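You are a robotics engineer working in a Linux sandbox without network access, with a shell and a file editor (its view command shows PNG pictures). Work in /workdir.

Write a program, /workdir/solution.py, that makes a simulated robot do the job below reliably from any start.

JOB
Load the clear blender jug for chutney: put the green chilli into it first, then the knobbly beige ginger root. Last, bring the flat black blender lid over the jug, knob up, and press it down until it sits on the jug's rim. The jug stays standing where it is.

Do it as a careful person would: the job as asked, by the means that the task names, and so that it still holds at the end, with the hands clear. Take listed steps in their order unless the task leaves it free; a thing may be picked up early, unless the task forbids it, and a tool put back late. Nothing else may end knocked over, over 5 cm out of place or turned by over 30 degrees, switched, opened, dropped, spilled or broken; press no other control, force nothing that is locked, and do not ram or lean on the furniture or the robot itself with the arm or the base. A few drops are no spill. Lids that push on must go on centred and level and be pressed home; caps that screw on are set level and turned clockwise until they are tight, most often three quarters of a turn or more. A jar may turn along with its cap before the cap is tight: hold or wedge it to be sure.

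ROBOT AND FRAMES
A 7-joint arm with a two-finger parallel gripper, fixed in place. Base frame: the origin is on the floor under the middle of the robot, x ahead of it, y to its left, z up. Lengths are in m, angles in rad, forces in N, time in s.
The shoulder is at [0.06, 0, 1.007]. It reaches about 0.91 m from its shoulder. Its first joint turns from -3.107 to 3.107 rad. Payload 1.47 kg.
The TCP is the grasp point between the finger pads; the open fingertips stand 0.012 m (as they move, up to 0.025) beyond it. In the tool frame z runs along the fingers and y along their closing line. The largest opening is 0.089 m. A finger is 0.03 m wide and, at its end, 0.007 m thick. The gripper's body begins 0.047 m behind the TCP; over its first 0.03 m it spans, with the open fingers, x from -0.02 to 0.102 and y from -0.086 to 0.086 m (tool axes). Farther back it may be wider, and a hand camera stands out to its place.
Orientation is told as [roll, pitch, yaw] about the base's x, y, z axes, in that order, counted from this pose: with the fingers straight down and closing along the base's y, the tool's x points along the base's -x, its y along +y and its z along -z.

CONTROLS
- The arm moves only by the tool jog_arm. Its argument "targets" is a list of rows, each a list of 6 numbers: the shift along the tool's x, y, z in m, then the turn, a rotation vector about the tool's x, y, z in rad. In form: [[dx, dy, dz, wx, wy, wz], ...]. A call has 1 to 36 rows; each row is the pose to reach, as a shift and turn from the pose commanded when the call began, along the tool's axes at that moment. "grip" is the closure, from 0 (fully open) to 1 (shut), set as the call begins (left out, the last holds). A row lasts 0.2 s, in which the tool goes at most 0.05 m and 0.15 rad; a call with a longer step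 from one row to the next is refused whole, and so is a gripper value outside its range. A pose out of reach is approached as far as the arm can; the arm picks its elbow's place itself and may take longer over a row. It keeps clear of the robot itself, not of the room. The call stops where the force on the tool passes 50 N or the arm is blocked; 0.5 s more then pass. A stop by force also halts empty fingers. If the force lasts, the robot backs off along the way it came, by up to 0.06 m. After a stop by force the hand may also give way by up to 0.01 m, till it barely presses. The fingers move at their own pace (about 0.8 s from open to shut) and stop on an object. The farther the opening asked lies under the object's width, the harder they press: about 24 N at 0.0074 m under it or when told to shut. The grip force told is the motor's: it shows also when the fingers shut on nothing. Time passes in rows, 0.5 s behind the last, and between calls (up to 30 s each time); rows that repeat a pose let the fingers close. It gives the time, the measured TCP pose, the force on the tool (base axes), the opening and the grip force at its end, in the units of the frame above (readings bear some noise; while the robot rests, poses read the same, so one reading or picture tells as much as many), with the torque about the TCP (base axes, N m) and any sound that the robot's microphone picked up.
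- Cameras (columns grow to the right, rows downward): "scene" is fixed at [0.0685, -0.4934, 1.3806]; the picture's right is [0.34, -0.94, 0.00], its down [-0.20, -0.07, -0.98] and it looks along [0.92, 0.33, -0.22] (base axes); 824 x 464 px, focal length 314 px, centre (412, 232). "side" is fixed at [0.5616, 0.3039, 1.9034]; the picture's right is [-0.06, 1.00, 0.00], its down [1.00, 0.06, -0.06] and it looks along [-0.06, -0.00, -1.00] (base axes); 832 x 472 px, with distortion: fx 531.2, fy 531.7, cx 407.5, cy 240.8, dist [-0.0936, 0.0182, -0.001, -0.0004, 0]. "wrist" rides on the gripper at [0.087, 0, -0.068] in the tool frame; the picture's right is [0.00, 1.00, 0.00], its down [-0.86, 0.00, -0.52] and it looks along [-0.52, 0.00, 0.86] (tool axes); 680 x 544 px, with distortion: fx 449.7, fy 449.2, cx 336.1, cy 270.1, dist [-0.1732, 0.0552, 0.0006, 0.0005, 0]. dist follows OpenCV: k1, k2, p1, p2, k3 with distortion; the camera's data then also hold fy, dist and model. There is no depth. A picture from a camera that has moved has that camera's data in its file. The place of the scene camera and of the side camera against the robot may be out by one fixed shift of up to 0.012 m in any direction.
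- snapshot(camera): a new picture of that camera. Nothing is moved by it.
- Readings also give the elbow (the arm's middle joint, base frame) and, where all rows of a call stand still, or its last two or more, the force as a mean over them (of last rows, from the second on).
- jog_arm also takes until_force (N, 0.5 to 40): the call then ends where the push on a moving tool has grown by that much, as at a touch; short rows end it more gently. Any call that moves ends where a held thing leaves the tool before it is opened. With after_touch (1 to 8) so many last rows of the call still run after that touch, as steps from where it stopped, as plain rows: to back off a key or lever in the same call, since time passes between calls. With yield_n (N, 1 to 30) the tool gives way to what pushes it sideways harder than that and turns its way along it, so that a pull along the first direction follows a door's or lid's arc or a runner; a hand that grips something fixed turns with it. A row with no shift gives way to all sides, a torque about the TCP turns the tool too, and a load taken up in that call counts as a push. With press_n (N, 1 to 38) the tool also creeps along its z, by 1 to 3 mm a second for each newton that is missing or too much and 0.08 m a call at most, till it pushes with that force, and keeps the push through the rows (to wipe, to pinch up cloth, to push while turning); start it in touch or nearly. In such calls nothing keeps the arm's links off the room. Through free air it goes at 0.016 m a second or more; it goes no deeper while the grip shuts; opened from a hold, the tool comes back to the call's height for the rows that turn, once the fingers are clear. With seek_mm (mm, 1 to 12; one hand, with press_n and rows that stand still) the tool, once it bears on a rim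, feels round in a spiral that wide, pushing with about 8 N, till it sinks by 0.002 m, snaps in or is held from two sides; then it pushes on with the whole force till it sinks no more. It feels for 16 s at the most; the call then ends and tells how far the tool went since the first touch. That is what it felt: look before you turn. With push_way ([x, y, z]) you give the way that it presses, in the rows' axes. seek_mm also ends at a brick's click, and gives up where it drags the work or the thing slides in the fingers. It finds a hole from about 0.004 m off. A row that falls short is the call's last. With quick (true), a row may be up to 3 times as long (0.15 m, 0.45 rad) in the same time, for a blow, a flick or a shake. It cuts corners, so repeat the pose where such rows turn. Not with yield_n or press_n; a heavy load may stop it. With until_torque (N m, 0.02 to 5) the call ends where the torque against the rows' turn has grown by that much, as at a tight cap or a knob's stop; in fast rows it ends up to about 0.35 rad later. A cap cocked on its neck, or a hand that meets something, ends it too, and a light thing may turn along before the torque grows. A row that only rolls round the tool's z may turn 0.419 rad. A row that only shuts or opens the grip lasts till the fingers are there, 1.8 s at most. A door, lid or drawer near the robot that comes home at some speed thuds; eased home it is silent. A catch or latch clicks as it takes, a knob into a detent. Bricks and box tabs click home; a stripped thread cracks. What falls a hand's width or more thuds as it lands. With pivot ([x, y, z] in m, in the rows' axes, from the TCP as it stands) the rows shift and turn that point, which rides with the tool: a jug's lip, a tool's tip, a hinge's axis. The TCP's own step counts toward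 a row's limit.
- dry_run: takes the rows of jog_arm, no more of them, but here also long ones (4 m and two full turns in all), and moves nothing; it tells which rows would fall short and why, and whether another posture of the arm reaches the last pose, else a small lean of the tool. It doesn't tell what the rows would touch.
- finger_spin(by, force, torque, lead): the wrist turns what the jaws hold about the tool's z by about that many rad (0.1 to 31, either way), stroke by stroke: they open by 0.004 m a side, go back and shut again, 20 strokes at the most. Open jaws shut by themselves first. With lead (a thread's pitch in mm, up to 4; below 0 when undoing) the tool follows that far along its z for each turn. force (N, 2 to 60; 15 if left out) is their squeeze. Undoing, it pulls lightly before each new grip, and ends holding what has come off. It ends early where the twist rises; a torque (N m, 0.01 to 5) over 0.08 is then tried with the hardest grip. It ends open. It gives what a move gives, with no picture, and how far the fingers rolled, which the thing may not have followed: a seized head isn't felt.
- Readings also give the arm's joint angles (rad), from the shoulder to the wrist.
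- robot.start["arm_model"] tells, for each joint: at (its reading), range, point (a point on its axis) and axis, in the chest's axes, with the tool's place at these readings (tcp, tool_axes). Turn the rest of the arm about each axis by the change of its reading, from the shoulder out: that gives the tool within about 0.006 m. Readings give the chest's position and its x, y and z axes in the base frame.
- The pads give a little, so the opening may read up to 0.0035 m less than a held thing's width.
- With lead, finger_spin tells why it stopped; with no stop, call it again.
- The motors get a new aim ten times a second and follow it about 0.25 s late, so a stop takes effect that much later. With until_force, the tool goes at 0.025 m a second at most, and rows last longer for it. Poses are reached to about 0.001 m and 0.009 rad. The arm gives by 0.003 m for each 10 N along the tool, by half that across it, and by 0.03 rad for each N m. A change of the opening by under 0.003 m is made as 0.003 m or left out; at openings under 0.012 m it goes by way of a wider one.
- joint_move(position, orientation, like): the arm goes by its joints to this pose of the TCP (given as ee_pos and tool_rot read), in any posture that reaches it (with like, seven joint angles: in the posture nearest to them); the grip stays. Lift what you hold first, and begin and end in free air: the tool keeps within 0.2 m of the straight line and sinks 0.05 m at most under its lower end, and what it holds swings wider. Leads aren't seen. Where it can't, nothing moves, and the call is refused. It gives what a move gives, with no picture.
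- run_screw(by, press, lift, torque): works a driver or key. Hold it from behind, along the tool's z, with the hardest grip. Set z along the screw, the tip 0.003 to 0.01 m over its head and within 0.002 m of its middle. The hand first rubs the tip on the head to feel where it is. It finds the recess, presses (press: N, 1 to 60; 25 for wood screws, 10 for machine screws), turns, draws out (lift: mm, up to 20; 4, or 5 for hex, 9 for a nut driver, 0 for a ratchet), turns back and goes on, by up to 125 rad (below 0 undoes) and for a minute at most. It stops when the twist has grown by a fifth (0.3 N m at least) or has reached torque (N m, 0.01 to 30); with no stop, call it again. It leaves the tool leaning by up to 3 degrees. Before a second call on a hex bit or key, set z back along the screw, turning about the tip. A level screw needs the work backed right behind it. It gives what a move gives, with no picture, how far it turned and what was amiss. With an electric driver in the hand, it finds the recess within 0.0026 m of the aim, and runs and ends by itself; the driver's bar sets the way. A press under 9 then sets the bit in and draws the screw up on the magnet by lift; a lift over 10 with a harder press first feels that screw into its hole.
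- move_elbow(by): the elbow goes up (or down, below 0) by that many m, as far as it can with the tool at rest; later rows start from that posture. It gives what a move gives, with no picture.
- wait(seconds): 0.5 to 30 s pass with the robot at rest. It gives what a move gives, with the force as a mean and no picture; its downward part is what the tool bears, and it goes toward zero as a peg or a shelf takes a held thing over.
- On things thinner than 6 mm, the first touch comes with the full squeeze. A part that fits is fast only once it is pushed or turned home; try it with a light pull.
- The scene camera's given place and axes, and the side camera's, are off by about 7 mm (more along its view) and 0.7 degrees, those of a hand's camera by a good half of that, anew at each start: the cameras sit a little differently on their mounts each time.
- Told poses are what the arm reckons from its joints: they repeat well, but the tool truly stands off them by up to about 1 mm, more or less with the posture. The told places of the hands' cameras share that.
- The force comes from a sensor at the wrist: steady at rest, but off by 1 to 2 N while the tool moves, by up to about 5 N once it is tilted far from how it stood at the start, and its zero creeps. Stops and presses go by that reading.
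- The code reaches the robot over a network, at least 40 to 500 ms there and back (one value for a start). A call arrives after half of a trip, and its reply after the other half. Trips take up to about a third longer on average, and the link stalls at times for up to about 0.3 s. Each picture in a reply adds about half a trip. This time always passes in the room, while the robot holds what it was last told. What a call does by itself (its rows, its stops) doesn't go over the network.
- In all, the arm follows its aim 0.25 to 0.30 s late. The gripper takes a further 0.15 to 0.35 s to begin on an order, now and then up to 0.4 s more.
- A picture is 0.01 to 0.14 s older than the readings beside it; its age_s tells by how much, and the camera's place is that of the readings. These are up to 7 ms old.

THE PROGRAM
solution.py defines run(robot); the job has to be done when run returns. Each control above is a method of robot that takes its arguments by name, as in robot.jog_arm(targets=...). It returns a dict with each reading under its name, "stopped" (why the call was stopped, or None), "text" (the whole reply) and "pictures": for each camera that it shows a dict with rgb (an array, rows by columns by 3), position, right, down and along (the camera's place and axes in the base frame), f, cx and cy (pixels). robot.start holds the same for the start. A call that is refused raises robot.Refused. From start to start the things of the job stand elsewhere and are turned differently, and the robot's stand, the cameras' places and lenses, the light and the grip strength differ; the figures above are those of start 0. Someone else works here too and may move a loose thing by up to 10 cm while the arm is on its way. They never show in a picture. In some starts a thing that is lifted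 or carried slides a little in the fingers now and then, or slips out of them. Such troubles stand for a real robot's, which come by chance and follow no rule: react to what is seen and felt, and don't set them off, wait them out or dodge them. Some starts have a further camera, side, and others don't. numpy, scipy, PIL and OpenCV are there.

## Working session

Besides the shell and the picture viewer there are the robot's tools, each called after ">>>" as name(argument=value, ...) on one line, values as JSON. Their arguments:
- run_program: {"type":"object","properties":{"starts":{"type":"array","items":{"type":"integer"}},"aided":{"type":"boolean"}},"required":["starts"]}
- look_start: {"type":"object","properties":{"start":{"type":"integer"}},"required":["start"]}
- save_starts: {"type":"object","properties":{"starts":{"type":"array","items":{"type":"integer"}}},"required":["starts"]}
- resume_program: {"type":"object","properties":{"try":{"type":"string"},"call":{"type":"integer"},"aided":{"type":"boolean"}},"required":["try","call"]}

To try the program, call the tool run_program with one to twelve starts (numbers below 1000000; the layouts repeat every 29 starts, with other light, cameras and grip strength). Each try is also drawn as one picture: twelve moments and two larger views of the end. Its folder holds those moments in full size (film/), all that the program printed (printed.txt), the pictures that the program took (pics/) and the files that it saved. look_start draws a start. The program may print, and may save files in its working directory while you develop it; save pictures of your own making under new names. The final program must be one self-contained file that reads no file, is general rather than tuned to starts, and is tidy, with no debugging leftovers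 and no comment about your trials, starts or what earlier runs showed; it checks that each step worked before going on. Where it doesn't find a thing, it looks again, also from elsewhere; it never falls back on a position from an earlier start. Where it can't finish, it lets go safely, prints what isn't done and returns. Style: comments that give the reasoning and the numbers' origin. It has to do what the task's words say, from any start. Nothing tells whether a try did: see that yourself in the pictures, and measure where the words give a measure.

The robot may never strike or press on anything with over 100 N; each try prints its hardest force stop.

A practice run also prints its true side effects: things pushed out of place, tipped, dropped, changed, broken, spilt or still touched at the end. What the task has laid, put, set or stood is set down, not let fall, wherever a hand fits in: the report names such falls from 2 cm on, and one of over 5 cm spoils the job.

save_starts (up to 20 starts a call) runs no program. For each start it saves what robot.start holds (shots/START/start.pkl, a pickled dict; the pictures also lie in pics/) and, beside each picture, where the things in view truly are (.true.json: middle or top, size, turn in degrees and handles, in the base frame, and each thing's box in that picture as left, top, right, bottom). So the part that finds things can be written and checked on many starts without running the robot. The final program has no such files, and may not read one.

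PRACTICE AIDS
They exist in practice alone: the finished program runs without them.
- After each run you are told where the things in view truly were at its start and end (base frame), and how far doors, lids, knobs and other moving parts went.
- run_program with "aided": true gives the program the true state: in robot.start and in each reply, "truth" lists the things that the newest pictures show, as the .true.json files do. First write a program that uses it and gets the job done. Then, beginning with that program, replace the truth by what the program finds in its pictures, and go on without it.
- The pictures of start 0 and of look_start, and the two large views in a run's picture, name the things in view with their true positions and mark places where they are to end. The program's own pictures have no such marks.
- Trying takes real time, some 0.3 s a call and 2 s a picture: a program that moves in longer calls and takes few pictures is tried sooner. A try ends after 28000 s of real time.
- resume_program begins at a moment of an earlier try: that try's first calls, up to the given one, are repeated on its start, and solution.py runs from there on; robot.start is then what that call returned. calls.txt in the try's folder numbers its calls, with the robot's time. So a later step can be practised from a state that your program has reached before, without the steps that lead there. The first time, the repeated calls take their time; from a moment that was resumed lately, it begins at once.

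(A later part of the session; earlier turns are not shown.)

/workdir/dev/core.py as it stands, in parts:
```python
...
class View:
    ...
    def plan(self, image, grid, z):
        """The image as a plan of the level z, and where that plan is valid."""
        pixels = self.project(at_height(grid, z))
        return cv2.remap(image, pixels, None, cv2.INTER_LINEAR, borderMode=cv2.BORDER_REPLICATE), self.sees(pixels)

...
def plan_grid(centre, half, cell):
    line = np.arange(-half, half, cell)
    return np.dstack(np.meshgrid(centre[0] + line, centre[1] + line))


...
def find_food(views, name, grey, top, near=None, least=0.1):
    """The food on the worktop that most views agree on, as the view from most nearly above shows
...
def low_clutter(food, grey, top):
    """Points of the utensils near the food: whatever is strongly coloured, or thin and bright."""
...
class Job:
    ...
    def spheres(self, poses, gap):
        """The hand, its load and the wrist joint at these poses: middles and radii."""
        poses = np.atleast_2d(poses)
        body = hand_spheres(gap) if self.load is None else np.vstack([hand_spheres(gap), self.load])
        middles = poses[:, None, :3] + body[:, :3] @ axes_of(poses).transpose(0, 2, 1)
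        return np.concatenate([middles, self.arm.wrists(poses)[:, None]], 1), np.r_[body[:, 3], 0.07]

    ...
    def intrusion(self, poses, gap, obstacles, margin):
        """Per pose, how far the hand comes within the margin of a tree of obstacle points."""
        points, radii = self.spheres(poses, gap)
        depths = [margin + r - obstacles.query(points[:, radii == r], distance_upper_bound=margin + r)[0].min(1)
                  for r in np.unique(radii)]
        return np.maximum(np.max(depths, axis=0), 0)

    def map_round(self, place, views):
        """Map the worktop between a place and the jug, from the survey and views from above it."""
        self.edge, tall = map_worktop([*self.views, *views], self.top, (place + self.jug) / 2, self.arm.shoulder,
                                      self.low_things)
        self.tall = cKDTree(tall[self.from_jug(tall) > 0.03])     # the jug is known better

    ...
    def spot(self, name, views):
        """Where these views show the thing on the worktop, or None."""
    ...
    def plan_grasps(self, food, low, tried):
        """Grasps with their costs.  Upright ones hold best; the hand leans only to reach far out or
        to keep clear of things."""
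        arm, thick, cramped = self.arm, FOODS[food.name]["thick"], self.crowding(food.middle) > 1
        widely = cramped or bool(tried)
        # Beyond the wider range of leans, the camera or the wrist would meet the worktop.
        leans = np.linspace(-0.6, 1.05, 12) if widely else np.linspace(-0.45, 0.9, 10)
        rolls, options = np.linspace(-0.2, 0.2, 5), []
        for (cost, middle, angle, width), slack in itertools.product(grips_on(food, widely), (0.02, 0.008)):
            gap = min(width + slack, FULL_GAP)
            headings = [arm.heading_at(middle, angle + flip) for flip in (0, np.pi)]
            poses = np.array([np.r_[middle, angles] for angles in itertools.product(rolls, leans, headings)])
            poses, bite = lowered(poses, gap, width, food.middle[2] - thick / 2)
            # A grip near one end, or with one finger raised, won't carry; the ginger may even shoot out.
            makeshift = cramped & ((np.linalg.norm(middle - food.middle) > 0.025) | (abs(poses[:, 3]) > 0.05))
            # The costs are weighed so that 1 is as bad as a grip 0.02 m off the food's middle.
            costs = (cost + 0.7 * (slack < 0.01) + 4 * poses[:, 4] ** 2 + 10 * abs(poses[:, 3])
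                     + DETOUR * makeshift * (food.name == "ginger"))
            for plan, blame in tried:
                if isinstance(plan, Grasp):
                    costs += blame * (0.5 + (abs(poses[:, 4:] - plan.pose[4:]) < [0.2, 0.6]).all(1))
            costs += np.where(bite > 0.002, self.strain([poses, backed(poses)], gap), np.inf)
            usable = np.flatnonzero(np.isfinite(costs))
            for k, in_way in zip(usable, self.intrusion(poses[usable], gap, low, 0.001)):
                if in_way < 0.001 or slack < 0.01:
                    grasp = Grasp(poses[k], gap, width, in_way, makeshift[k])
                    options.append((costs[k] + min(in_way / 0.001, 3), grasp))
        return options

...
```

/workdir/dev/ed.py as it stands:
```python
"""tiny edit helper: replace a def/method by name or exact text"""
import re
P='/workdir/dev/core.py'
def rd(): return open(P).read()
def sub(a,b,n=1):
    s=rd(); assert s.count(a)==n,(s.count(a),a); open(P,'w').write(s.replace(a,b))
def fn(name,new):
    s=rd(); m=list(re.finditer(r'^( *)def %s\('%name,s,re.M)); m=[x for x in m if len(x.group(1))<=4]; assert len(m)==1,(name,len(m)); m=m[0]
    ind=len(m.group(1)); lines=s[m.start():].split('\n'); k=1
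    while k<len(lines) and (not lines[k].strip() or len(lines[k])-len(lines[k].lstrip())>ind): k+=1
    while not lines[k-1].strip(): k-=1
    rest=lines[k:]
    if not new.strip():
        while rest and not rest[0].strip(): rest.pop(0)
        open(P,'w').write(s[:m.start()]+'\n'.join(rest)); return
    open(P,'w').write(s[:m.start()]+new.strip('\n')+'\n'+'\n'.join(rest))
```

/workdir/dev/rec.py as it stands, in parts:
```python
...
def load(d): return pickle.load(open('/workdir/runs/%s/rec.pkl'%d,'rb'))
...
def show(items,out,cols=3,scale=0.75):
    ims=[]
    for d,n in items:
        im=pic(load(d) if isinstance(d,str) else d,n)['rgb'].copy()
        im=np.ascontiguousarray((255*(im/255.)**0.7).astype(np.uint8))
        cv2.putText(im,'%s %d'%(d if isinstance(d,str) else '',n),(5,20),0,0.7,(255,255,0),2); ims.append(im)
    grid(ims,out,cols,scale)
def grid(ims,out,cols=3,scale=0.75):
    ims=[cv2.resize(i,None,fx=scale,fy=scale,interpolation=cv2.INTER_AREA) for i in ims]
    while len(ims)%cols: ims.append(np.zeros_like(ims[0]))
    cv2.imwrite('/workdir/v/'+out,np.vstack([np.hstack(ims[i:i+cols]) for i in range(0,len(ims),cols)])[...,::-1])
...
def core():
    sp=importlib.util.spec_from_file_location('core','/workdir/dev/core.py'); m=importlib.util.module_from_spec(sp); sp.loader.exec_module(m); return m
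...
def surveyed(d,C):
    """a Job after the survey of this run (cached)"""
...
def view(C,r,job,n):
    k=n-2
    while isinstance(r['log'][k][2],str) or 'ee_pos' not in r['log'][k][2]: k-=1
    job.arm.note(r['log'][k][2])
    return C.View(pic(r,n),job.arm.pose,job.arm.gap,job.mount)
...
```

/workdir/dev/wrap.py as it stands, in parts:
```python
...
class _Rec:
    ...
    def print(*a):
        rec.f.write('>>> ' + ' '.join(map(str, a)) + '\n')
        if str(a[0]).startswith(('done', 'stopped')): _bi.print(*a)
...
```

View /workdir/v/m.png

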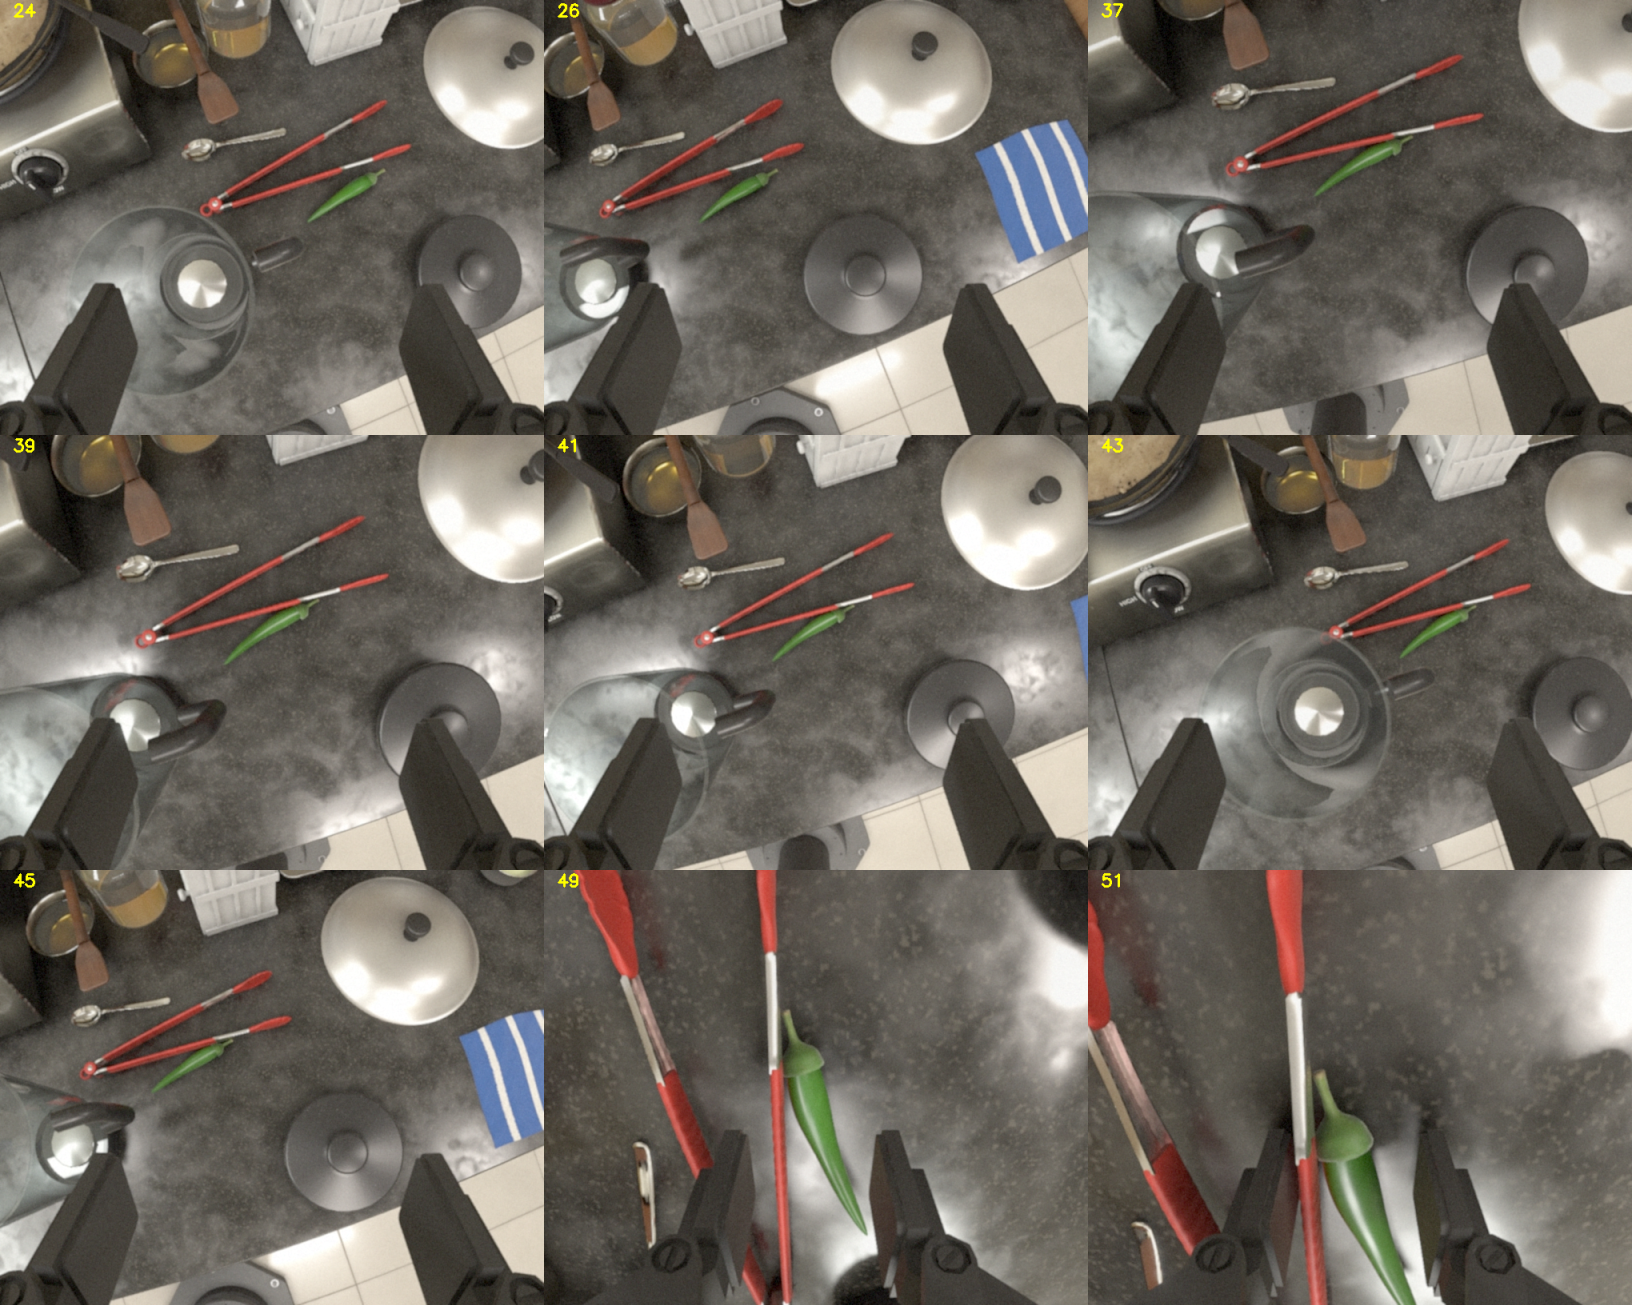

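```bash
cd /workdir && sed -n '/^18 /,/TAKEN/p' runs/048_start86/log.txt | cut -c1-150 | grep -v snap | head -50; echo; sed -n '/^18 /,/^30 /p' runs/038_start86/log.txt | cut -c1-150; cd dev; python - <<'E'
from rec import *
r=load('048_start86'); k=[i+1 for i,l in enumerate(r['log']) if l[0]=='snapshot' and i>17]; print(k)
show([(r,n) for n in (k[0],k[4],k[8],k[9],k[13],k[14])],'m.png',3,0.8)
E
```

```text
18 jog_ {'targets': 22} 39.5 [0.7179,0.1532,1.1014] [-0.002,0.485,-2.915] F[0.0,0.0,0.3] gap 0.0887 q[1.0,0.5,-1.0,1.4,0.6,1.0,-0.3]   
19 join  41.5 [0.7176,0.1532,1.0991] [0.004,0.482,-2.913] F[0.1,-0.1,0.0] gap 0.0887 q[0.2,0.3,-0.0,1.4,-0.0,0.9,0.0]   
21 jog_ {'targets': 3} 44.1 [0.7165,0.1523,1.1591] [-0.003,0.487,-2.917] F[0.3,0.1,0.1] gap 0.0887 q[0.2,0.3,-0.0,1.2,0.0,1.1,0.0]   
23 jog_ {'targets': 4} 45.9 [0.6344,0.2364,1.1528] [0.003,0.66,-2.908] F[0.1,0.2,0.2] gap 0.0887 q[0.4,0.0,0.1,1.8,-0.2,0.7,0.3]   
25 jog_ {'targets': 7} 48.0 [0.6798,0.0409,1.1529] [0.002,0.658,-2.909] F[0.0,-0.2,-0.1] gap 0.0887 q[0.2,0.0,-0.1,1.7,0.2,0.7,-0.3]   
27 dry_ {'targets': 8} every row is in reach 
28 jog_ {'targets': 1,'grip': 1.0} 51.8 [0.6803,0.0411,1.1529] [-0.001,0.654,-2.911] F[0.1,0.0,0.1] gap 0.0 q[0.2,0.0,-0.1,1.7,0.2,0.7,-0.3]   
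29 jog_ {'targets': 16} 55.6 [0.804,0.0877,0.8766] [0.203,0.249,-1.714] F[0.2,-0.3,0.0] gap 0.0 q[0.0,0.9,0.0,1.0,0.2,1.0,-1.4]   
30 jog_ {'targets': 17,'until_force': 3.5} 59.6 [0.8145,0.0986,0.8301] [0.195,0.255,-1.715] F[0.1,-0.4,0.3] gap 0.0 q[0.1,1.0,0.1,0.9,0.2,0.9,-1.4]   
31 jog_ {'targets': 28,'until_force': 3.5} 65.9 [0.7202,0.1513,0.8297] [0.204,0.25,-1.714] F[0.4,-0.2,0.0] gap 0.0 q[0.2,0.7,0.0,1.6,0.2,0.6,-1.4]   
32 jog_ {'targets': 2} 66.9 [0.7485,0.1346,0.8316] [0.203,0.25,-1.716] F[0.3,-0.3,0.2] gap 0.0 q[0.1,0.8,0.0,1.4,0.2,0.7,-1.4]   
33 jog_ {'targets': 3} 68.1 [0.737,0.1239,0.8798] [0.204,0.25,-1.714] F[0.2,-0.1,0.1] gap 0.0 q[0.1,0.6,0.0,1.5,0.2,0.8,-1.4]   
>>> SHOVED [0.761 0.163] to [0.675 0.212]
34 jog_ {'targets': 13} 71.5 [0.66,0.2149,1.1037] [0.002,0.403,-2.823] F[0.1,0.1,0.0] gap 0.0 q[0.5,0.2,-0.1,1.5,0.0,1.0,0.0]   
35 jog_ {'targets': 1,'grip': 0.0} 73.3 [0.6599,0.2149,1.1035] [0.002,0.403,-2.821] F[0.1,0.1,0.0] gap 0.0887 q[0.5,0.2,-0.1,1.5,0.0,1.0,0.0]   
37 jog_ {'targets': 4} 75.0 [0.7166,0.153,1.0987] [0.0,0.482,-2.915] F[-0.2,0.2,0.0] gap 0.0887 q[0.4,0.3,-0.2,1.4,0.1,0.9,-0.0]   
39 jog_ {'targets': 3} 78.4 [0.7162,0.1526,1.159] [0.0,0.482,-2.915] F[0.1,0.1,0.2] gap 0.0887 q[0.4,0.4,-0.2,1.2,0.1,1.1,-0.0]   
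41 jog_ {'targets': 4} 80.0 [0.6344,0.2368,1.153] [0.002,0.66,-2.907] F[0.2,0.0,-0.4] gap 0.0887 q[0.5,0.0,-0.1,1.8,-0.2,0.7,0.3]   
43 jog_ {'targets': 7} 82.1 [0.6788,0.0409,1.1526] [-0.003,0.662,-2.916] F[0.0,-0.1,0.3] gap 0.0887 q[0.3,0.0,-0.3,1.8,0.2,0.7,-0.3]   
45 dry_ {'targets': 7} every row is in reach 
>>> PLAN [0.761 0.163] dj 0.227 dt 0.148 cr 0.0 Grasp 3.7/99.0 [-0.2   0.   -0.62] [0.028, 0.02, 0.0, 0.0]
46 jog_ {'targets': 1,'grip': 0.6800982292310169} 86.3 [0.6789,0.0413,1.1526] [-0.003,0.662,-2.916] F[-0.1,-0.1,0.4] gap 0.0288 q[0.3,0.0,-0.3,1.8,0.2
47 jog_ {'targets': 15} 89.9 [0.7396,0.162,0.879] [-0.197,-0.002,2.525] F[0.2,-0.2,0.2] gap 0.0288 q[0.4,0.8,-0.3,1.2,0.4,1.1,0.6]   
49 jog_ {'targets': 17,'until_force': 3.5} 94.2 [0.7454,0.1683,0.8337] [-0.199,-0.002,2.525] F[0.2,-0.3,0.4] gap 0.0288 q[0.4,0.9,-0.3,1.2,0.4,1.0,0.6
50 jog_ {'targets': 3} 95.4 [0.7392,0.1604,0.8786] [-0.206,-0.002,2.517] F[-0.1,-0.2,-0.1] gap 0.0288 q[0.4,0.8,-0.3,1.2,0.4,1.0,0.6]   
>>> the fingers didn't come down on both sides of the chilli
51 wait {'seconds': 1.0} 96.9 [0.7392,0.1604,0.8785] [-0.206,-0.002,2.517] F[0.1,-0.2,-0.1] gap 0.0288 q[0.4,0.8,-0.3,1.2,0.4,1.0,0.6]   
52 jog_ {'targets': 14} 100.7 [0.7168,0.1537,1.0993] [0.003,0.485,-2.909] F[0.3,0.2,-0.1] gap 0.0288 q[0.4,0.3,-0.2,1.4,0.1,0.9,-0.1]   
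53 jog_ {'targets': 1,'grip': 0.0} 102.5 [0.7168,0.154,1.0993] [0.003,0.485,-2.908] F[0.3,0.2,0.0] gap 0.0887 q[0.4,0.3,-0.2,1.4,0.1,0.9,-0.1]   
55 jog_ {'targets': 3} 105.8 [0.7168,0.153,1.16] [0.003,0.485,-2.908] F[0.0,0.1,0.2] gap 0.0887 q[0.4,0.4,-0.2,1.2,0.1,1.1,-0.1]   
57 jog_ {'targets': 4} 107.5 [0.6349,0.2376,1.1518] [-0.003,0.658,-2.918] F[0.0,0.2,0.4] gap 0.0887 q[0.6,0.0,-0.2,1.7,-0.2,0.7,0.3]   
59 jog_ {'targets': 7} 109.7 [0.6793,0.041,1.1538] [0.004,0.663,-2.913] F[0.2,0.3,0.5] gap 0.0887 q[0.4,0.0,-0.4,1.8,0.2,0.7,-0.3]   
61 dry_ {'targets': 7} every row is in reach 
>>> PLAN [0.761 0.164] dj 0.227 dt 0.149 cr 0.0 Grasp 6.7/99.0 [-0.2   0.   -0.62] [0.028, 0.02, 0.0, 0.0]
62 jog_ {'targets': 1,'grip': 0.6828951629940502} 113.7 [0.6791,0.0413,1.1538] [0.004,0.663,-2.913] F[0.2,0.4,0.4] gap 0.0285 q[0.4,0.0,-0.4,1.8,0.2,0
63 jog_ {'targets': 15} 117.3 [0.7391,0.1608,0.8784] [-0.201,-0.005,2.52] F[0.1,-0.2,-0.1] gap 0.0285 q[0.4,0.8,-0.3,1.2,0.4,1.1,0.6]   
65 jog_ {'targets': 17,'until_force': 3.5} 121.7 [0.7458,0.169,0.8335] [-0.201,0.004,2.52] F[-0.4,-0.1,1.0] gap 0.0285 q[0.4,0.9,-0.3,1.2,0.4,1.0,0.6]
66 jog_ {'targets': 3} 122.8 [0.7399,0.1613,0.8788] [-0.199,0.002,2.52] F[0.3,0.0,-0.1] gap 0.0285 q[0.4,0.8,-0.3,1.2,0.4,1.0,0.6]   
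>>> the fingers didn't come down on both sides of the chilli
67 wait {'seconds': 1.0} 124.4 [0.7398,0.1613,0.8784] [-0.199,0.002,2.52] F[0.4,-0.3,0.0] gap 0.0285 q[0.4,0.8,-0.3,1.2,0.4,1.0,0.6]   
68 jog_ {'targets': 14} 128.0 [0.718,0.1528,1.0994] [-0.002,0.478,-2.915] F[0.0,0.0,0.1] gap 0.0285 q[0.4,0.3,-0.3,1.4,0.1,0.9,-0.1]   
69 jog_ {'targets': 1,'grip': 0.0} 129.8 [0.718,0.1528,1.0995] [-0.002,0.478,-2.915] F[0.0,0.0,0.1] gap 0.0887 q[0.4,0.3,-0.3,1.4,0.1,0.9,-0.1]   
71 jog_ {'targets': 3} 133.3 [0.7169,0.153,1.1593] [-0.002,0.483,-2.906] F[0.1,-0.1,0.2] gap 0.0887 q[0.4,0.4,-0.3,1.2,0.1,1.1,-0.1]   
73 jog_ {'targets': 4} 135.1 [0.6348,0.2372,1.1526] [0.002,0.659,-2.913] F[0.0,0.1,0.5] gap 0.0887 q[0.6,0.0,-0.2,1.8,-0.2,0.7,0.3]   
75 jog_ {'targets': 7} 137.2 [0.679,0.041,1.1536] [0.0,0.659,-2.915] F[0.1,0.1,-0.1] gap 0.0887 q[0.4,0.0,-0.4,1.8,0.2,0.7,-0.3]   
77 dry_ {'targets': 6} every row is in reach 
>>> PLAN [0.761 0.163] dj 0.227 dt 0.148 cr 0.0 Grasp 8.6/99.0 [-0.1   0.3  -0.62] [0.026, 0.018, 0.006, 0.0]
78 jog_ {'targets': 1,'grip': 0.7092064806851373} 141.4 [0.6791,0.0413,1.1534] [0.0,0.659,-2.915] F[0.0,0.2,0.1] gap 0.0251 q[0.4,0.0,-0.4,1.8,0.2,0.7
79 jog_ {'targets': 12} 144.5 [0.7563,0.1571,0.8786] [-0.101,0.304,2.52] F[-0.1,0.2,-0.2] gap 0.0257 q[0.6,0.8,-0.4,1.3,0.2,0.8,0.8]   
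81 jog_ {'targets': 1,'grip': 0.8665098514716542} 145.8 [0.7562,0.1572,0.8789] [-0.101,0.306,2.52] F[-0.1,0.1,-0.1] gap 0.0112 q[0.6,0.8,-0.4,1.3,0.2,

18 jog_ {'targets': 22} 41.9 [0.7185,0.1538,1.097] [0.002,0.482,-2.909] F[-0.3,0.4,0.0] gap 0.0887 q[1.0,0.5,-1.0,1.4,0.6,1.0,-0.3]   
19 join  43.8 [0.7184,0.1531,1.0986] [0.002,0.485,-2.916] F[0.0,0.2,0.2] gap 0.0887 q[0.2,0.3,0.0,1.4,-0.0,0.9,0.0]   
20 snap   chi[0.762,0.163,0.81]/145.0/0 jug[0.59,0.272,0.903]/-45.0/0 gin[0.368,0.464,0.814]/115.0/0 lid[0.735,-0.033,0.819]/5.0/0
21 dry_ {'targets': 7} every row is in reach 
22 jog_ {'targets': 1,'grip': 0.6829734088320605} 48.4 [0.7185,0.153,1.0985] [0.0,0.485,-2.916] F[0.2,0.1,0.1] gap 0.0279 q[0.2,0.3,-0.0,1.4,-0.0,0.9,
23 jog_ {'targets': 14} 51.8 [0.7391,0.1604,0.8778] [-0.201,0.002,2.512] F[0.2,0.0,0.2] gap 0.0279 q[0.2,0.8,-0.1,1.2,0.2,1.0,0.7]   
24 snap   chi[0.762,0.163,0.81]/145.0/0 jug[0.59,0.272,0.903]/-45.0/0 gin[0.368,0.464,0.814]/115.0/0 lid[0.735,-0.033,0.819]/5.0/0
25 jog_ {'targets': 17,'until_force': 3.5} 56.1 [0.7449,0.1677,0.8334] [-0.201,0.002,2.513] F[0.2,-0.1,0.1] gap 0.0279 q[0.2,0.9,-0.1,1.2,0.2,0.9,0.7]
26 jog_ {'targets': 3} 57.3 [0.7394,0.1608,0.8784] [-0.197,0.0,2.512] F[0.2,0.0,0.3] gap 0.0279 q[0.2,0.8,-0.1,1.2,0.2,1.0,0.7]   
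>>> the fingers didn't come down on both sides of the chilli
27 wait {'seconds': 1.0} 58.9 [0.7394,0.1609,0.878] [-0.197,-0.002,2.513] F[0.1,-0.2,-0.1] gap 0.0279 q[0.2,0.8,-0.1,1.2,0.2,1.0,0.7]   
28 jog_ {'targets': 14} 62.5 [0.7177,0.1522,1.0986] [-0.004,0.483,-2.916] F[0.0,-0.1,-0.2] gap 0.0279 q[0.2,0.3,0.0,1.4,-0.0,0.9,0.0]   
29 jog_ {'targets': 1,'grip': 0.0} 64.3 [0.7178,0.1523,1.0983] [-0.004,0.482,-2.916] F[0.2,0.0,-0.1] gap 0.0887 q[0.2,0.3,0.0,1.4,-0.0,0.9,0.0]   
30 snap   chi[0.762,0.163,0.81]/145.0/0 jug[0.59,0.272,0.903]/-45.0/0 gin[0.368,0.464,0.814]/115.0/0 lid[0.735,-0.033,0.819]/5.0/0
[20, 22, 24, 26, 36, 38, 40, 42, 44, 48, 54, 56, 58, 60, 64, 70, 72, 74, 76, 80, 90, 92, 94, 96, 100, 102, 117, 119, 121, 123, 125, 138, 142, 144, 158, 160, 162, 164, 175, 177, 181, 183, 198, 200, 202, 204, 214, 216, 220, 222, 238, 240, 242, 244, 255, 259, 261]
```

View /workdir/v/m.png

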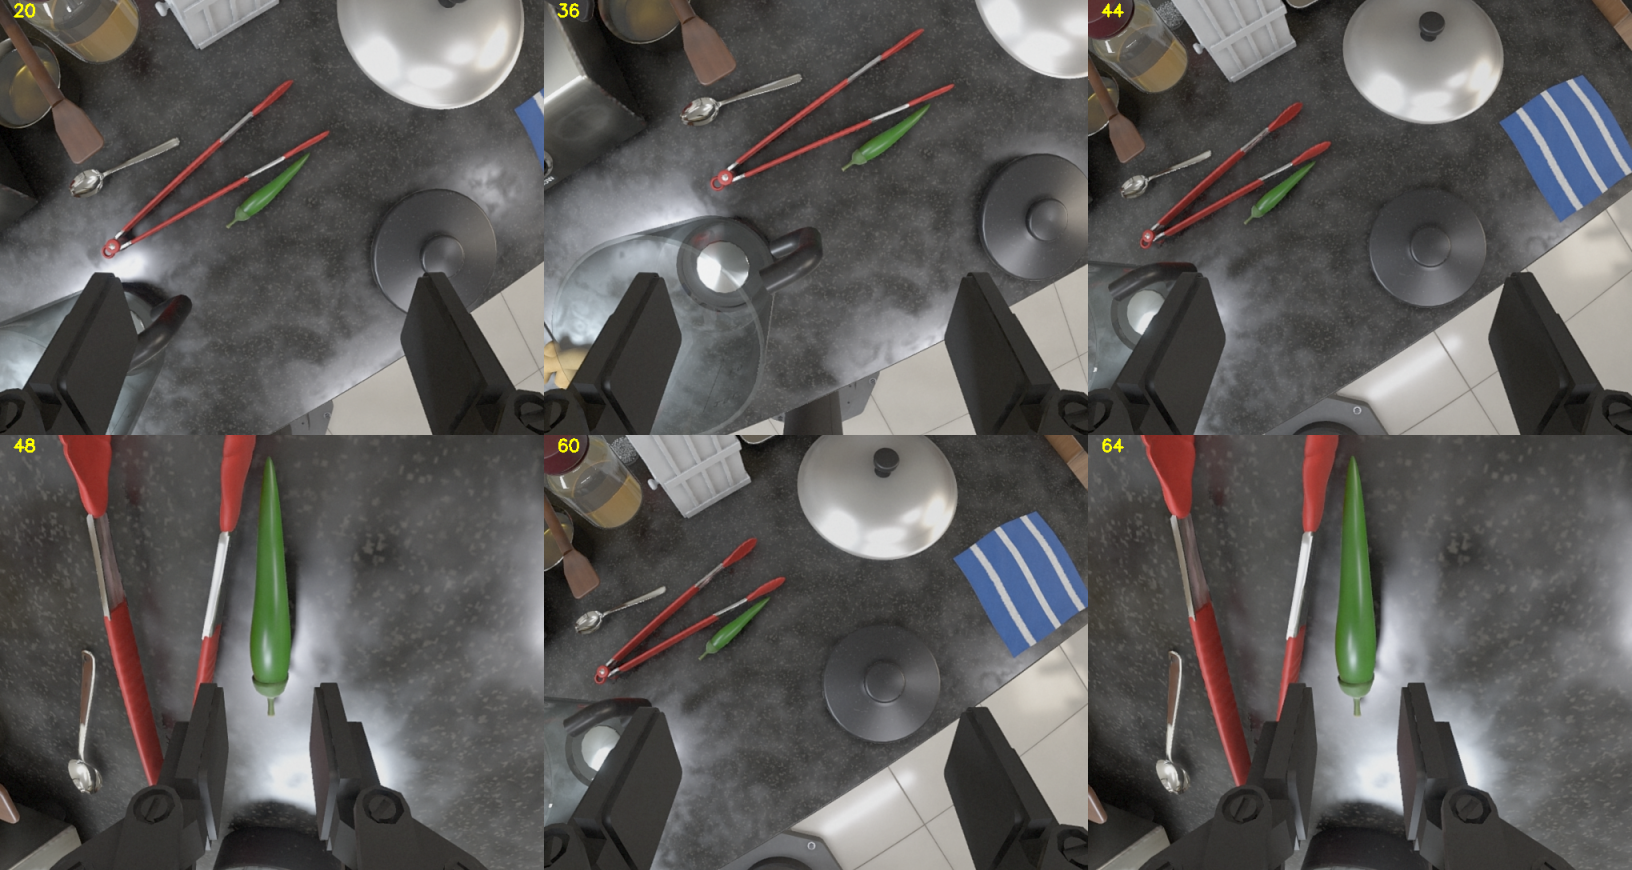

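```bash
cd /workdir && cd dev && python - <<'E'
from rec import *
r=load('048_start86')
for n in (49,65,82,83,84,85,86,101):
    l=r['log'][n-1]; print(n,l[0],{k:v for k,v in l[1].items() if k!='targets'}); print('  ',l[2]['text'][:520].replace('\n',' | '))
print([t for t in r['log'][47][2]['truth'] if t['name'] in('tongs','chilli')])
E
sed -n '/^30 /,/^60 /p' ../runs/038_start86/log.txt | grep -v snap | cut -c1-170
```

```text
49 jog_arm {'until_force': 3.5}
   time: 94.2 | ee_pos: [0.7454, 0.1683, 0.8337] | tool_rot: [-0.199, -0.002, 2.525] | force: [0.2, -0.3, 0.4] | torque: [0.07, 0.06, 0.02] | finger_gap: 0.0288 | grip_force: 0.1 | joint angles: [0.367, 0.88, -0.262, 1.189, 0.408, 0.981, 0.618] | elbow: [0.306, 0.08, 1.1551] | joints allow a turn about the tool's z of: [2.618, -4.189] | chest position: [0.0001, 0.0001, 1.0071] | chest axes: [[1.0, 0.0, 0.0], [0.0, 1.0, 0.0], [0.0, 0.0, 1.0]] | stopped in row 17: the force on the tool changed by as much as was asked; the commanded pose now li
65 jog_arm {'until_force': 3.5}
   time: 121.7 | ee_pos: [0.7458, 0.169, 0.8335] | tool_rot: [-0.201, 0.004, 2.52] | force: [-0.4, -0.1, 1.0] | torque: [-0.03, -0.01, 0.0] | finger_gap: 0.0285 | grip_force: 0.0 | joint angles: [0.389, 0.881, -0.293, 1.196, 0.436, 0.974, 0.609] | elbow: [0.304, 0.0842, 1.155] | joints allow a turn about the tool's z of: [2.618, -4.189] | chest position: [0.0001, 0.0001, 1.0071] | chest axes: [[1.0, 0.0, 0.0], [0.0, 1.0, 0.0], [0.0, 0.0, 1.0]] | stopped in row 17: the force on the tool changed by as much as was asked; the commanded pose now 
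82 jog_arm {'until_force': 3.5}
   time: 148.8 | ee_pos: [0.7708, 0.1527, 0.8492] | tool_rot: [-0.101, 0.295, 2.52] | force: [-0.2, 0.3, -0.1] | torque: [-0.05, -0.04, -0.02] | finger_gap: 0.0115 | grip_force: 0.1 | joint angles: [0.522, 0.876, -0.417, 1.25, 0.209, 0.801, 0.768] | elbow: [0.292, 0.1091, 1.1582] | joints allow a turn about the tool's z of: [2.618, -4.189] | chest position: [0.0001, 0.0001, 1.0071] | chest axes: [[1.0, 0.0, 0.0], [0.0, 1.0, 0.0], [0.0, 0.0, 1.0]]
83 jog_arm {'grip': 0.31544854334394035}
   time: 150.4 | ee_pos: [0.7708, 0.1528, 0.8495] | tool_rot: [-0.101, 0.295, 2.52] | force: [-0.2, 0.1, 0.0] | mean force: [-0.14, 0.18, 0.06] | torque: [-0.02, -0.04, -0.01] | finger_gap: 0.0608 | grip_force: 0.1 | joint angles: [0.524, 0.874, -0.419, 1.25, 0.209, 0.801, 0.768] | elbow: [0.292, 0.1091, 1.1582] | joints allow a turn about the tool's z of: [2.618, -4.189] | chest position: [0.0001, 0.0001, 1.0071] | chest axes: [[1.0, 0.0, 0.0], [0.0, 1.0, 0.0], [0.0, 0.0, 1.0]]
84 jog_arm {'grip': 0.7092064806851373}
   time: 151.8 | ee_pos: [0.7708, 0.1528, 0.8495] | tool_rot: [-0.101, 0.295, 2.52] | force: [-0.2, 0.1, 0.0] | mean force: [-0.14, 0.19, 0.05] | torque: [-0.02, -0.04, -0.01] | finger_gap: 0.026 | grip_force: 0.0 | joint angles: [0.524, 0.874, -0.419, 1.25, 0.209, 0.801, 0.768] | elbow: [0.292, 0.1091, 1.1582] | joints allow a turn about the tool's z of: [2.618, -4.189] | chest position: [0.0001, 0.0001, 1.0071] | chest axes: [[1.0, 0.0, 0.0], [0.0, 1.0, 0.0], [0.0, 0.0, 1.0]]
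85 jog_arm {'until_force': 3.5}
   time: 153.0 | ee_pos: [0.7706, 0.1529, 0.8462] | tool_rot: [-0.101, 0.295, 2.52] | force: [-0.9, 0.0, 0.6] | torque: [-0.05, -0.07, -0.02] | finger_gap: 0.026 | grip_force: 0.0 | joint angles: [0.522, 0.88, -0.415, 1.253, 0.209, 0.794, 0.768] | elbow: [0.2933, 0.109, 1.1571] | joints allow a turn about the tool's z of: [2.618, -4.189] | chest position: [0.0001, 0.0001, 1.0071] | chest axes: [[1.0, 0.0, 0.0], [0.0, 1.0, 0.0], [0.0, 0.0, 1.0]] | stopped in row 3: the force on the tool changed by as much as was asked; the commanded pose now 
86 jog_arm {}
   time: 154.2 | ee_pos: [0.7559, 0.1569, 0.8791] | tool_rot: [-0.098, 0.302, 2.522] | force: [-0.2, 0.3, -0.4] | torque: [-0.04, -0.05, -0.01] | finger_gap: 0.026 | grip_force: 0.0 | joint angles: [0.565, 0.785, -0.44, 1.323, 0.182, 0.819, 0.784] | elbow: [0.275, 0.1101, 1.181] | joints allow a turn about the tool's z of: [2.618, -4.189] | chest position: [0.0001, 0.0001, 1.0071] | chest axes: [[1.0, 0.0, 0.0], [0.0, 1.0, 0.0], [0.0, 0.0, 1.0]]
101 jog_arm {'until_force': 3.5}
   time: 180.7 | ee_pos: [0.7291, 0.1809, 0.833] | tool_rot: [-0.197, -0.3, 2.524] | force: [0.3, -1.0, 0.2] | torque: [0.13, 0.04, -0.01] | finger_gap: 0.0279 | grip_force: 0.1 | joint angles: [0.255, 1.077, -0.251, 0.808, 0.579, 1.395, 0.634] | elbow: [0.336, 0.059, 1.1011] | joints allow a turn about the tool's z of: [2.443, -3.84] | chest position: [0.0001, 0.0001, 1.0071] | chest axes: [[1.0, 0.0, 0.0], [0.0, 1.0, 0.0], [0.0, 0.0, 1.0]]
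[{'name': 'chilli', 'centre': [0.762, 0.163, 0.81], 'size': [0.123, 0.018, 0.02], 'yaw': 145.0, 'tilt': 0, 'foot_top_z': [0.8, 0.82]}, {'name': 'tongs', 'centre': [0.771, 0.24, 0.815], 'size': [0.269, 0.045, 0.03], 'yaw': -42.0, 'tilt': 0, 'foot_top_z': [0.8, 0.83], 'handles': [[0.737, 0.251, 0.815]]}]
31 dry_ {'targets': 7} every row is in reach 
32 jog_ {'targets': 1,'grip': 0.6834767478358024} 69.5 [0.7178,0.1523,1.0983] [-0.004,0.482,-2.916] F[0.0,0.0,0.1] gap 0.0279 q[0.2,0.3,0.0,1.4,-0.0,0.9,0.0]   
33 jog_ {'targets': 14} 72.9 [0.7394,0.1598,0.8779] [-0.203,0.0,2.512] F[0.4,-0.1,0.3] gap 0.0279 q[0.2,0.8,-0.0,1.2,0.2,1.0,0.7]   
35 jog_ {'targets': 17,'until_force': 3.5} 77.2 [0.746,0.1678,0.8336] [-0.196,0.002,2.512] F[0.1,-0.1,0.2] gap 0.0279 q[0.2,0.9,-0.0,1.2,0.2,0.9,0.7] stopped in row 17: t
36 jog_ {'targets': 3} 78.4 [0.7391,0.1601,0.8783] [-0.201,-0.002,2.513] F[0.3,-0.2,-0.1] gap 0.0279 q[0.2,0.8,-0.0,1.2,0.2,1.0,0.7]   
>>> the fingers didn't come down on both sides of the chilli
37 wait {'seconds': 1.0} 79.9 [0.7392,0.1601,0.8781] [-0.201,-0.002,2.513] F[0.2,-0.1,-0.2] gap 0.0279 q[0.2,0.8,-0.0,1.2,0.2,1.0,0.7]   
38 jog_ {'targets': 14} 83.6 [0.7172,0.1521,1.0982] [-0.003,0.484,-2.917] F[0.0,0.2,0.0] gap 0.0279 q[0.2,0.3,0.0,1.4,-0.0,0.9,0.0]   
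39 jog_ {'targets': 1,'grip': 0.0} 85.2 [0.7173,0.1522,1.0983] [-0.003,0.484,-2.917] F[0.0,0.3,0.0] gap 0.0887 q[0.2,0.3,0.0,1.4,-0.0,0.9,0.0]   
41 dry_ {'targets': 5} every row is in reach 
42 jog_ {'targets': 1,'grip': 0.7157886590030574} 90.2 [0.7173,0.1522,1.0983] [-0.003,0.484,-2.917] F[0.1,0.3,0.0] gap 0.0248 q[0.2,0.3,0.0,1.4,-0.0,0.9,0.0]   
43 jog_ {'targets': 11} 93.0 [0.7559,0.1563,0.8776] [-0.098,0.306,2.516] F[0.0,0.1,-0.1] gap 0.0248 q[0.4,0.7,-0.2,1.3,-0.1,0.8,0.9]   
45 jog_ {'targets': 1,'grip': 0.8730920297895743} 94.5 [0.7558,0.1565,0.878] [-0.098,0.306,2.518] F[0.2,0.1,0.0] gap 0.0109 q[0.4,0.7,-0.2,1.3,-0.1,0.8,0.9]   
46 jog_ {'targets': 12,'until_force': 3.5} 97.6 [0.771,0.1519,0.8479] [-0.096,0.297,2.51] F[0.0,0.0,0.0] gap 0.0109 q[0.4,0.8,-0.2,1.2,-0.1,0.8,0.9]   
47 jog_ {'targets': 1,'grip': 0.32338669704361167} 99.2 [0.7711,0.1518,0.848] [-0.098,0.297,2.51] F[0.2,0.1,0.2] gap 0.0605 q[0.4,0.8,-0.2,1.2,-0.1,0.8,0.9]   
48 jog_ {'targets': 1,'grip': 0.7157886590030574} 100.6 [0.7711,0.1517,0.848] [-0.098,0.297,2.51] F[-0.1,0.1,0.1] gap 0.0251 q[0.4,0.8,-0.2,1.2,-0.1,0.8,0.9]   
49 jog_ {'targets': 6,'until_force': 3.5} 101.8 [0.7716,0.1519,0.8466] [-0.101,0.298,2.508] F[0.2,0.3,1.1] gap 0.0251 q[0.4,0.8,-0.2,1.3,-0.1,0.8,0.9] stopped in row 4: t
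50 jog_ {'targets': 2} 103.0 [0.755,0.1563,0.878] [-0.099,0.298,2.508] F[-0.1,0.3,-0.2] gap 0.0251 q[0.4,0.7,-0.2,1.3,-0.1,0.8,0.9]   
>>> the fingers didn't come down on both sides of the chilli
51 wait {'seconds': 1.0} 104.6 [0.7552,0.1564,0.8777] [-0.099,0.298,2.508] F[0.0,0.2,-0.1] gap 0.0251 q[0.4,0.7,-0.2,1.3,-0.1,0.8,0.9]   
52 jog_ {'targets': 11} 107.6 [0.7166,0.1523,1.0985] [0.002,0.487,-2.906] F[0.0,-0.1,0.1] gap 0.0251 q[0.2,0.3,0.0,1.4,-0.0,0.9,0.0]   
53 jog_ {'targets': 1,'grip': 0.0} 109.2 [0.7167,0.1523,1.0982] [0.002,0.485,-2.908] F[0.2,0.0,0.1] gap 0.0883 q[0.2,0.3,0.0,1.4,-0.0,0.9,0.0]   
55 dry_ {'targets': 8} every row is in reach 
56 jog_ {'targets': 1,'grip': 0.6941512259473799} 115.1 [0.7167,0.1523,1.0982] [0.002,0.485,-2.906] F[0.0,0.1,-0.1] gap 0.0276 q[0.2,0.3,0.0,1.4,-0.0,0.9,0.0]   
57 jog_ {'targets': 16} 119.2 [0.7349,0.164,0.8794] [-0.203,-0.298,2.51] F[0.3,-0.6,0.3] gap 0.0276 q[0.1,1.1,0.0,0.7,0.3,1.5,0.7]   
59 jog_ {'targets': 17,'until_force': 3.5} 123.3 [0.7284,0.1803,0.8321] [-0.203,-0.298,2.51] F[0.2,-0.6,0.1] gap 0.0276 q[0.1,1.0,0.1,0.9,0.3,1.3,0.7]   
```

```bash
cd /workdir/dev && cat > e8.py <<'E'
from ed import *
sub('''            for k, in_way in zip(usable, self.intrusion(poses[usable], gap, low, 0.001)):
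''','''            # A utensil that only the closed fingers meet would be picked up along with the food.
            in_ways = np.maximum(*(self.intrusion(poses[usable], g, low, 0.001) for g in (gap, width)))
            for k, in_way in zip(usable, in_ways):
''')
E
python e8.py; cat > t22.py <<'E'
from rec import *
from scipy.spatial import cKDTree
C=core(); ims=[]
for d,n in (('048_start71',39),('048_start86',36),('048_start71',20)):
    r,job=surveyed(d,C); job.low_things=[]; [job.spot(k,job.views) for k in ('lid','chilli','ginger')]
    v=view(C,r,job,n); food=C.find_food([v],'chilli',job.grey,job.top); job.low_things.append(food.outline); job.map_round(food.middle,[v])
    pts=C.low_clutter(food,job.grey,job.top); low=cKDTree(pts)
    o=sorted(job.plan_grasps(food,low,[]),key=lambda o:o[0])
    for c,g in o[:6]: print('%.1f'%c,np.round(g.pose,3),np.round(g[1:],3))
    print()
    S=4000; g=C.plan_grid(food.middle,0.07,1/S); im=v.plan(v.rgb,g,job.top+0.015)[0].copy()
    P=lambda p:tuple(int(a) for a in (p[:2]-g[0,0])*S)
    for p in pts: cv2.circle(im,P(p),2,(0,255,255),-1)
    for p in food.outline: cv2.circle(im,P(p),1,(255,255,0),-1)
    m,rad=job.spheres(o[0][1].pose,o[0][1].gap)
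    for p,q in zip(m[0],rad):
        if p[2]<job.top+0.025: cv2.circle(im,P(p),int(q*S),(255,0,255),1)
    ims.append(im)
grid(ims,'m.png',3,1.0)
E
python t22.py
```

```text
6.4 [ 0.701  0.3    0.832 -0.2   -0.15  -0.543] [0.027 0.019 0.006 1.   ]
6.5 [ 0.694  0.305  0.832 -0.2   -0.15  -0.543] [0.027 0.019 0.006 1.   ]
6.8 [ 0.708  0.296  0.832 -0.2   -0.15  -0.543] [0.027 0.019 0.006 1.   ]
7.2 [ 0.705  0.298  0.83  -0.2    0.    -0.543] [0.027 0.019 0.006 1.   ]
7.2 [ 0.712  0.294  0.83  -0.2    0.    -0.543] [0.028 0.02  0.006 1.   ]
7.5 [ 0.687  0.31   0.833 -0.2   -0.3   -0.543] [0.025 0.017 0.006 1.   ]

3.9 [ 0.755  0.161  0.832 -0.2    0.15  -0.619] [0.028 0.02  0.001 1.   ]
4.1 [ 0.745  0.169  0.83  -0.2    0.    -0.619] [0.028 0.02  0.    1.   ]
4.5 [ 0.748  0.166  0.832 -0.2    0.15  -0.619] [0.028 0.02  0.    1.   ]
4.7 [ 0.741  0.171  0.832 -0.2   -0.15  -0.619] [0.028 0.02  0.    1.   ]
4.8 [ 0.758  0.165  0.828  0.     0.15  -0.619] [0.028 0.02  0.007 0.   ]
5.0 [ 0.756  0.163  0.83  -0.1    0.15  -0.619] [0.028 0.02  0.004 1.   ]

1.9 [ 0.709  0.274  0.828 -0.1    0.    -0.59 ] [0.029 0.021 0.    1.   ]
2.3 [ 0.703  0.279  0.828 -0.1    0.    -0.59 ] [0.028 0.02  0.    1.   ]
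2.5 [ 0.692  0.286  0.83  -0.1   -0.15  -0.59 ] [0.036 0.016 0.    1.   ]
2.9 [ 0.713  0.271  0.83  -0.1    0.15  -0.59 ] [0.029 0.021 0.    1.   ]
2.9 [ 0.708  0.272  0.83  -0.2    0.    -0.59 ] [0.029 0.021 0.    1.   ]
3.0 [ 0.711  0.27   0.832 -0.2   -0.15  -0.59 ] [0.029 0.021 0.    1.   ]
```

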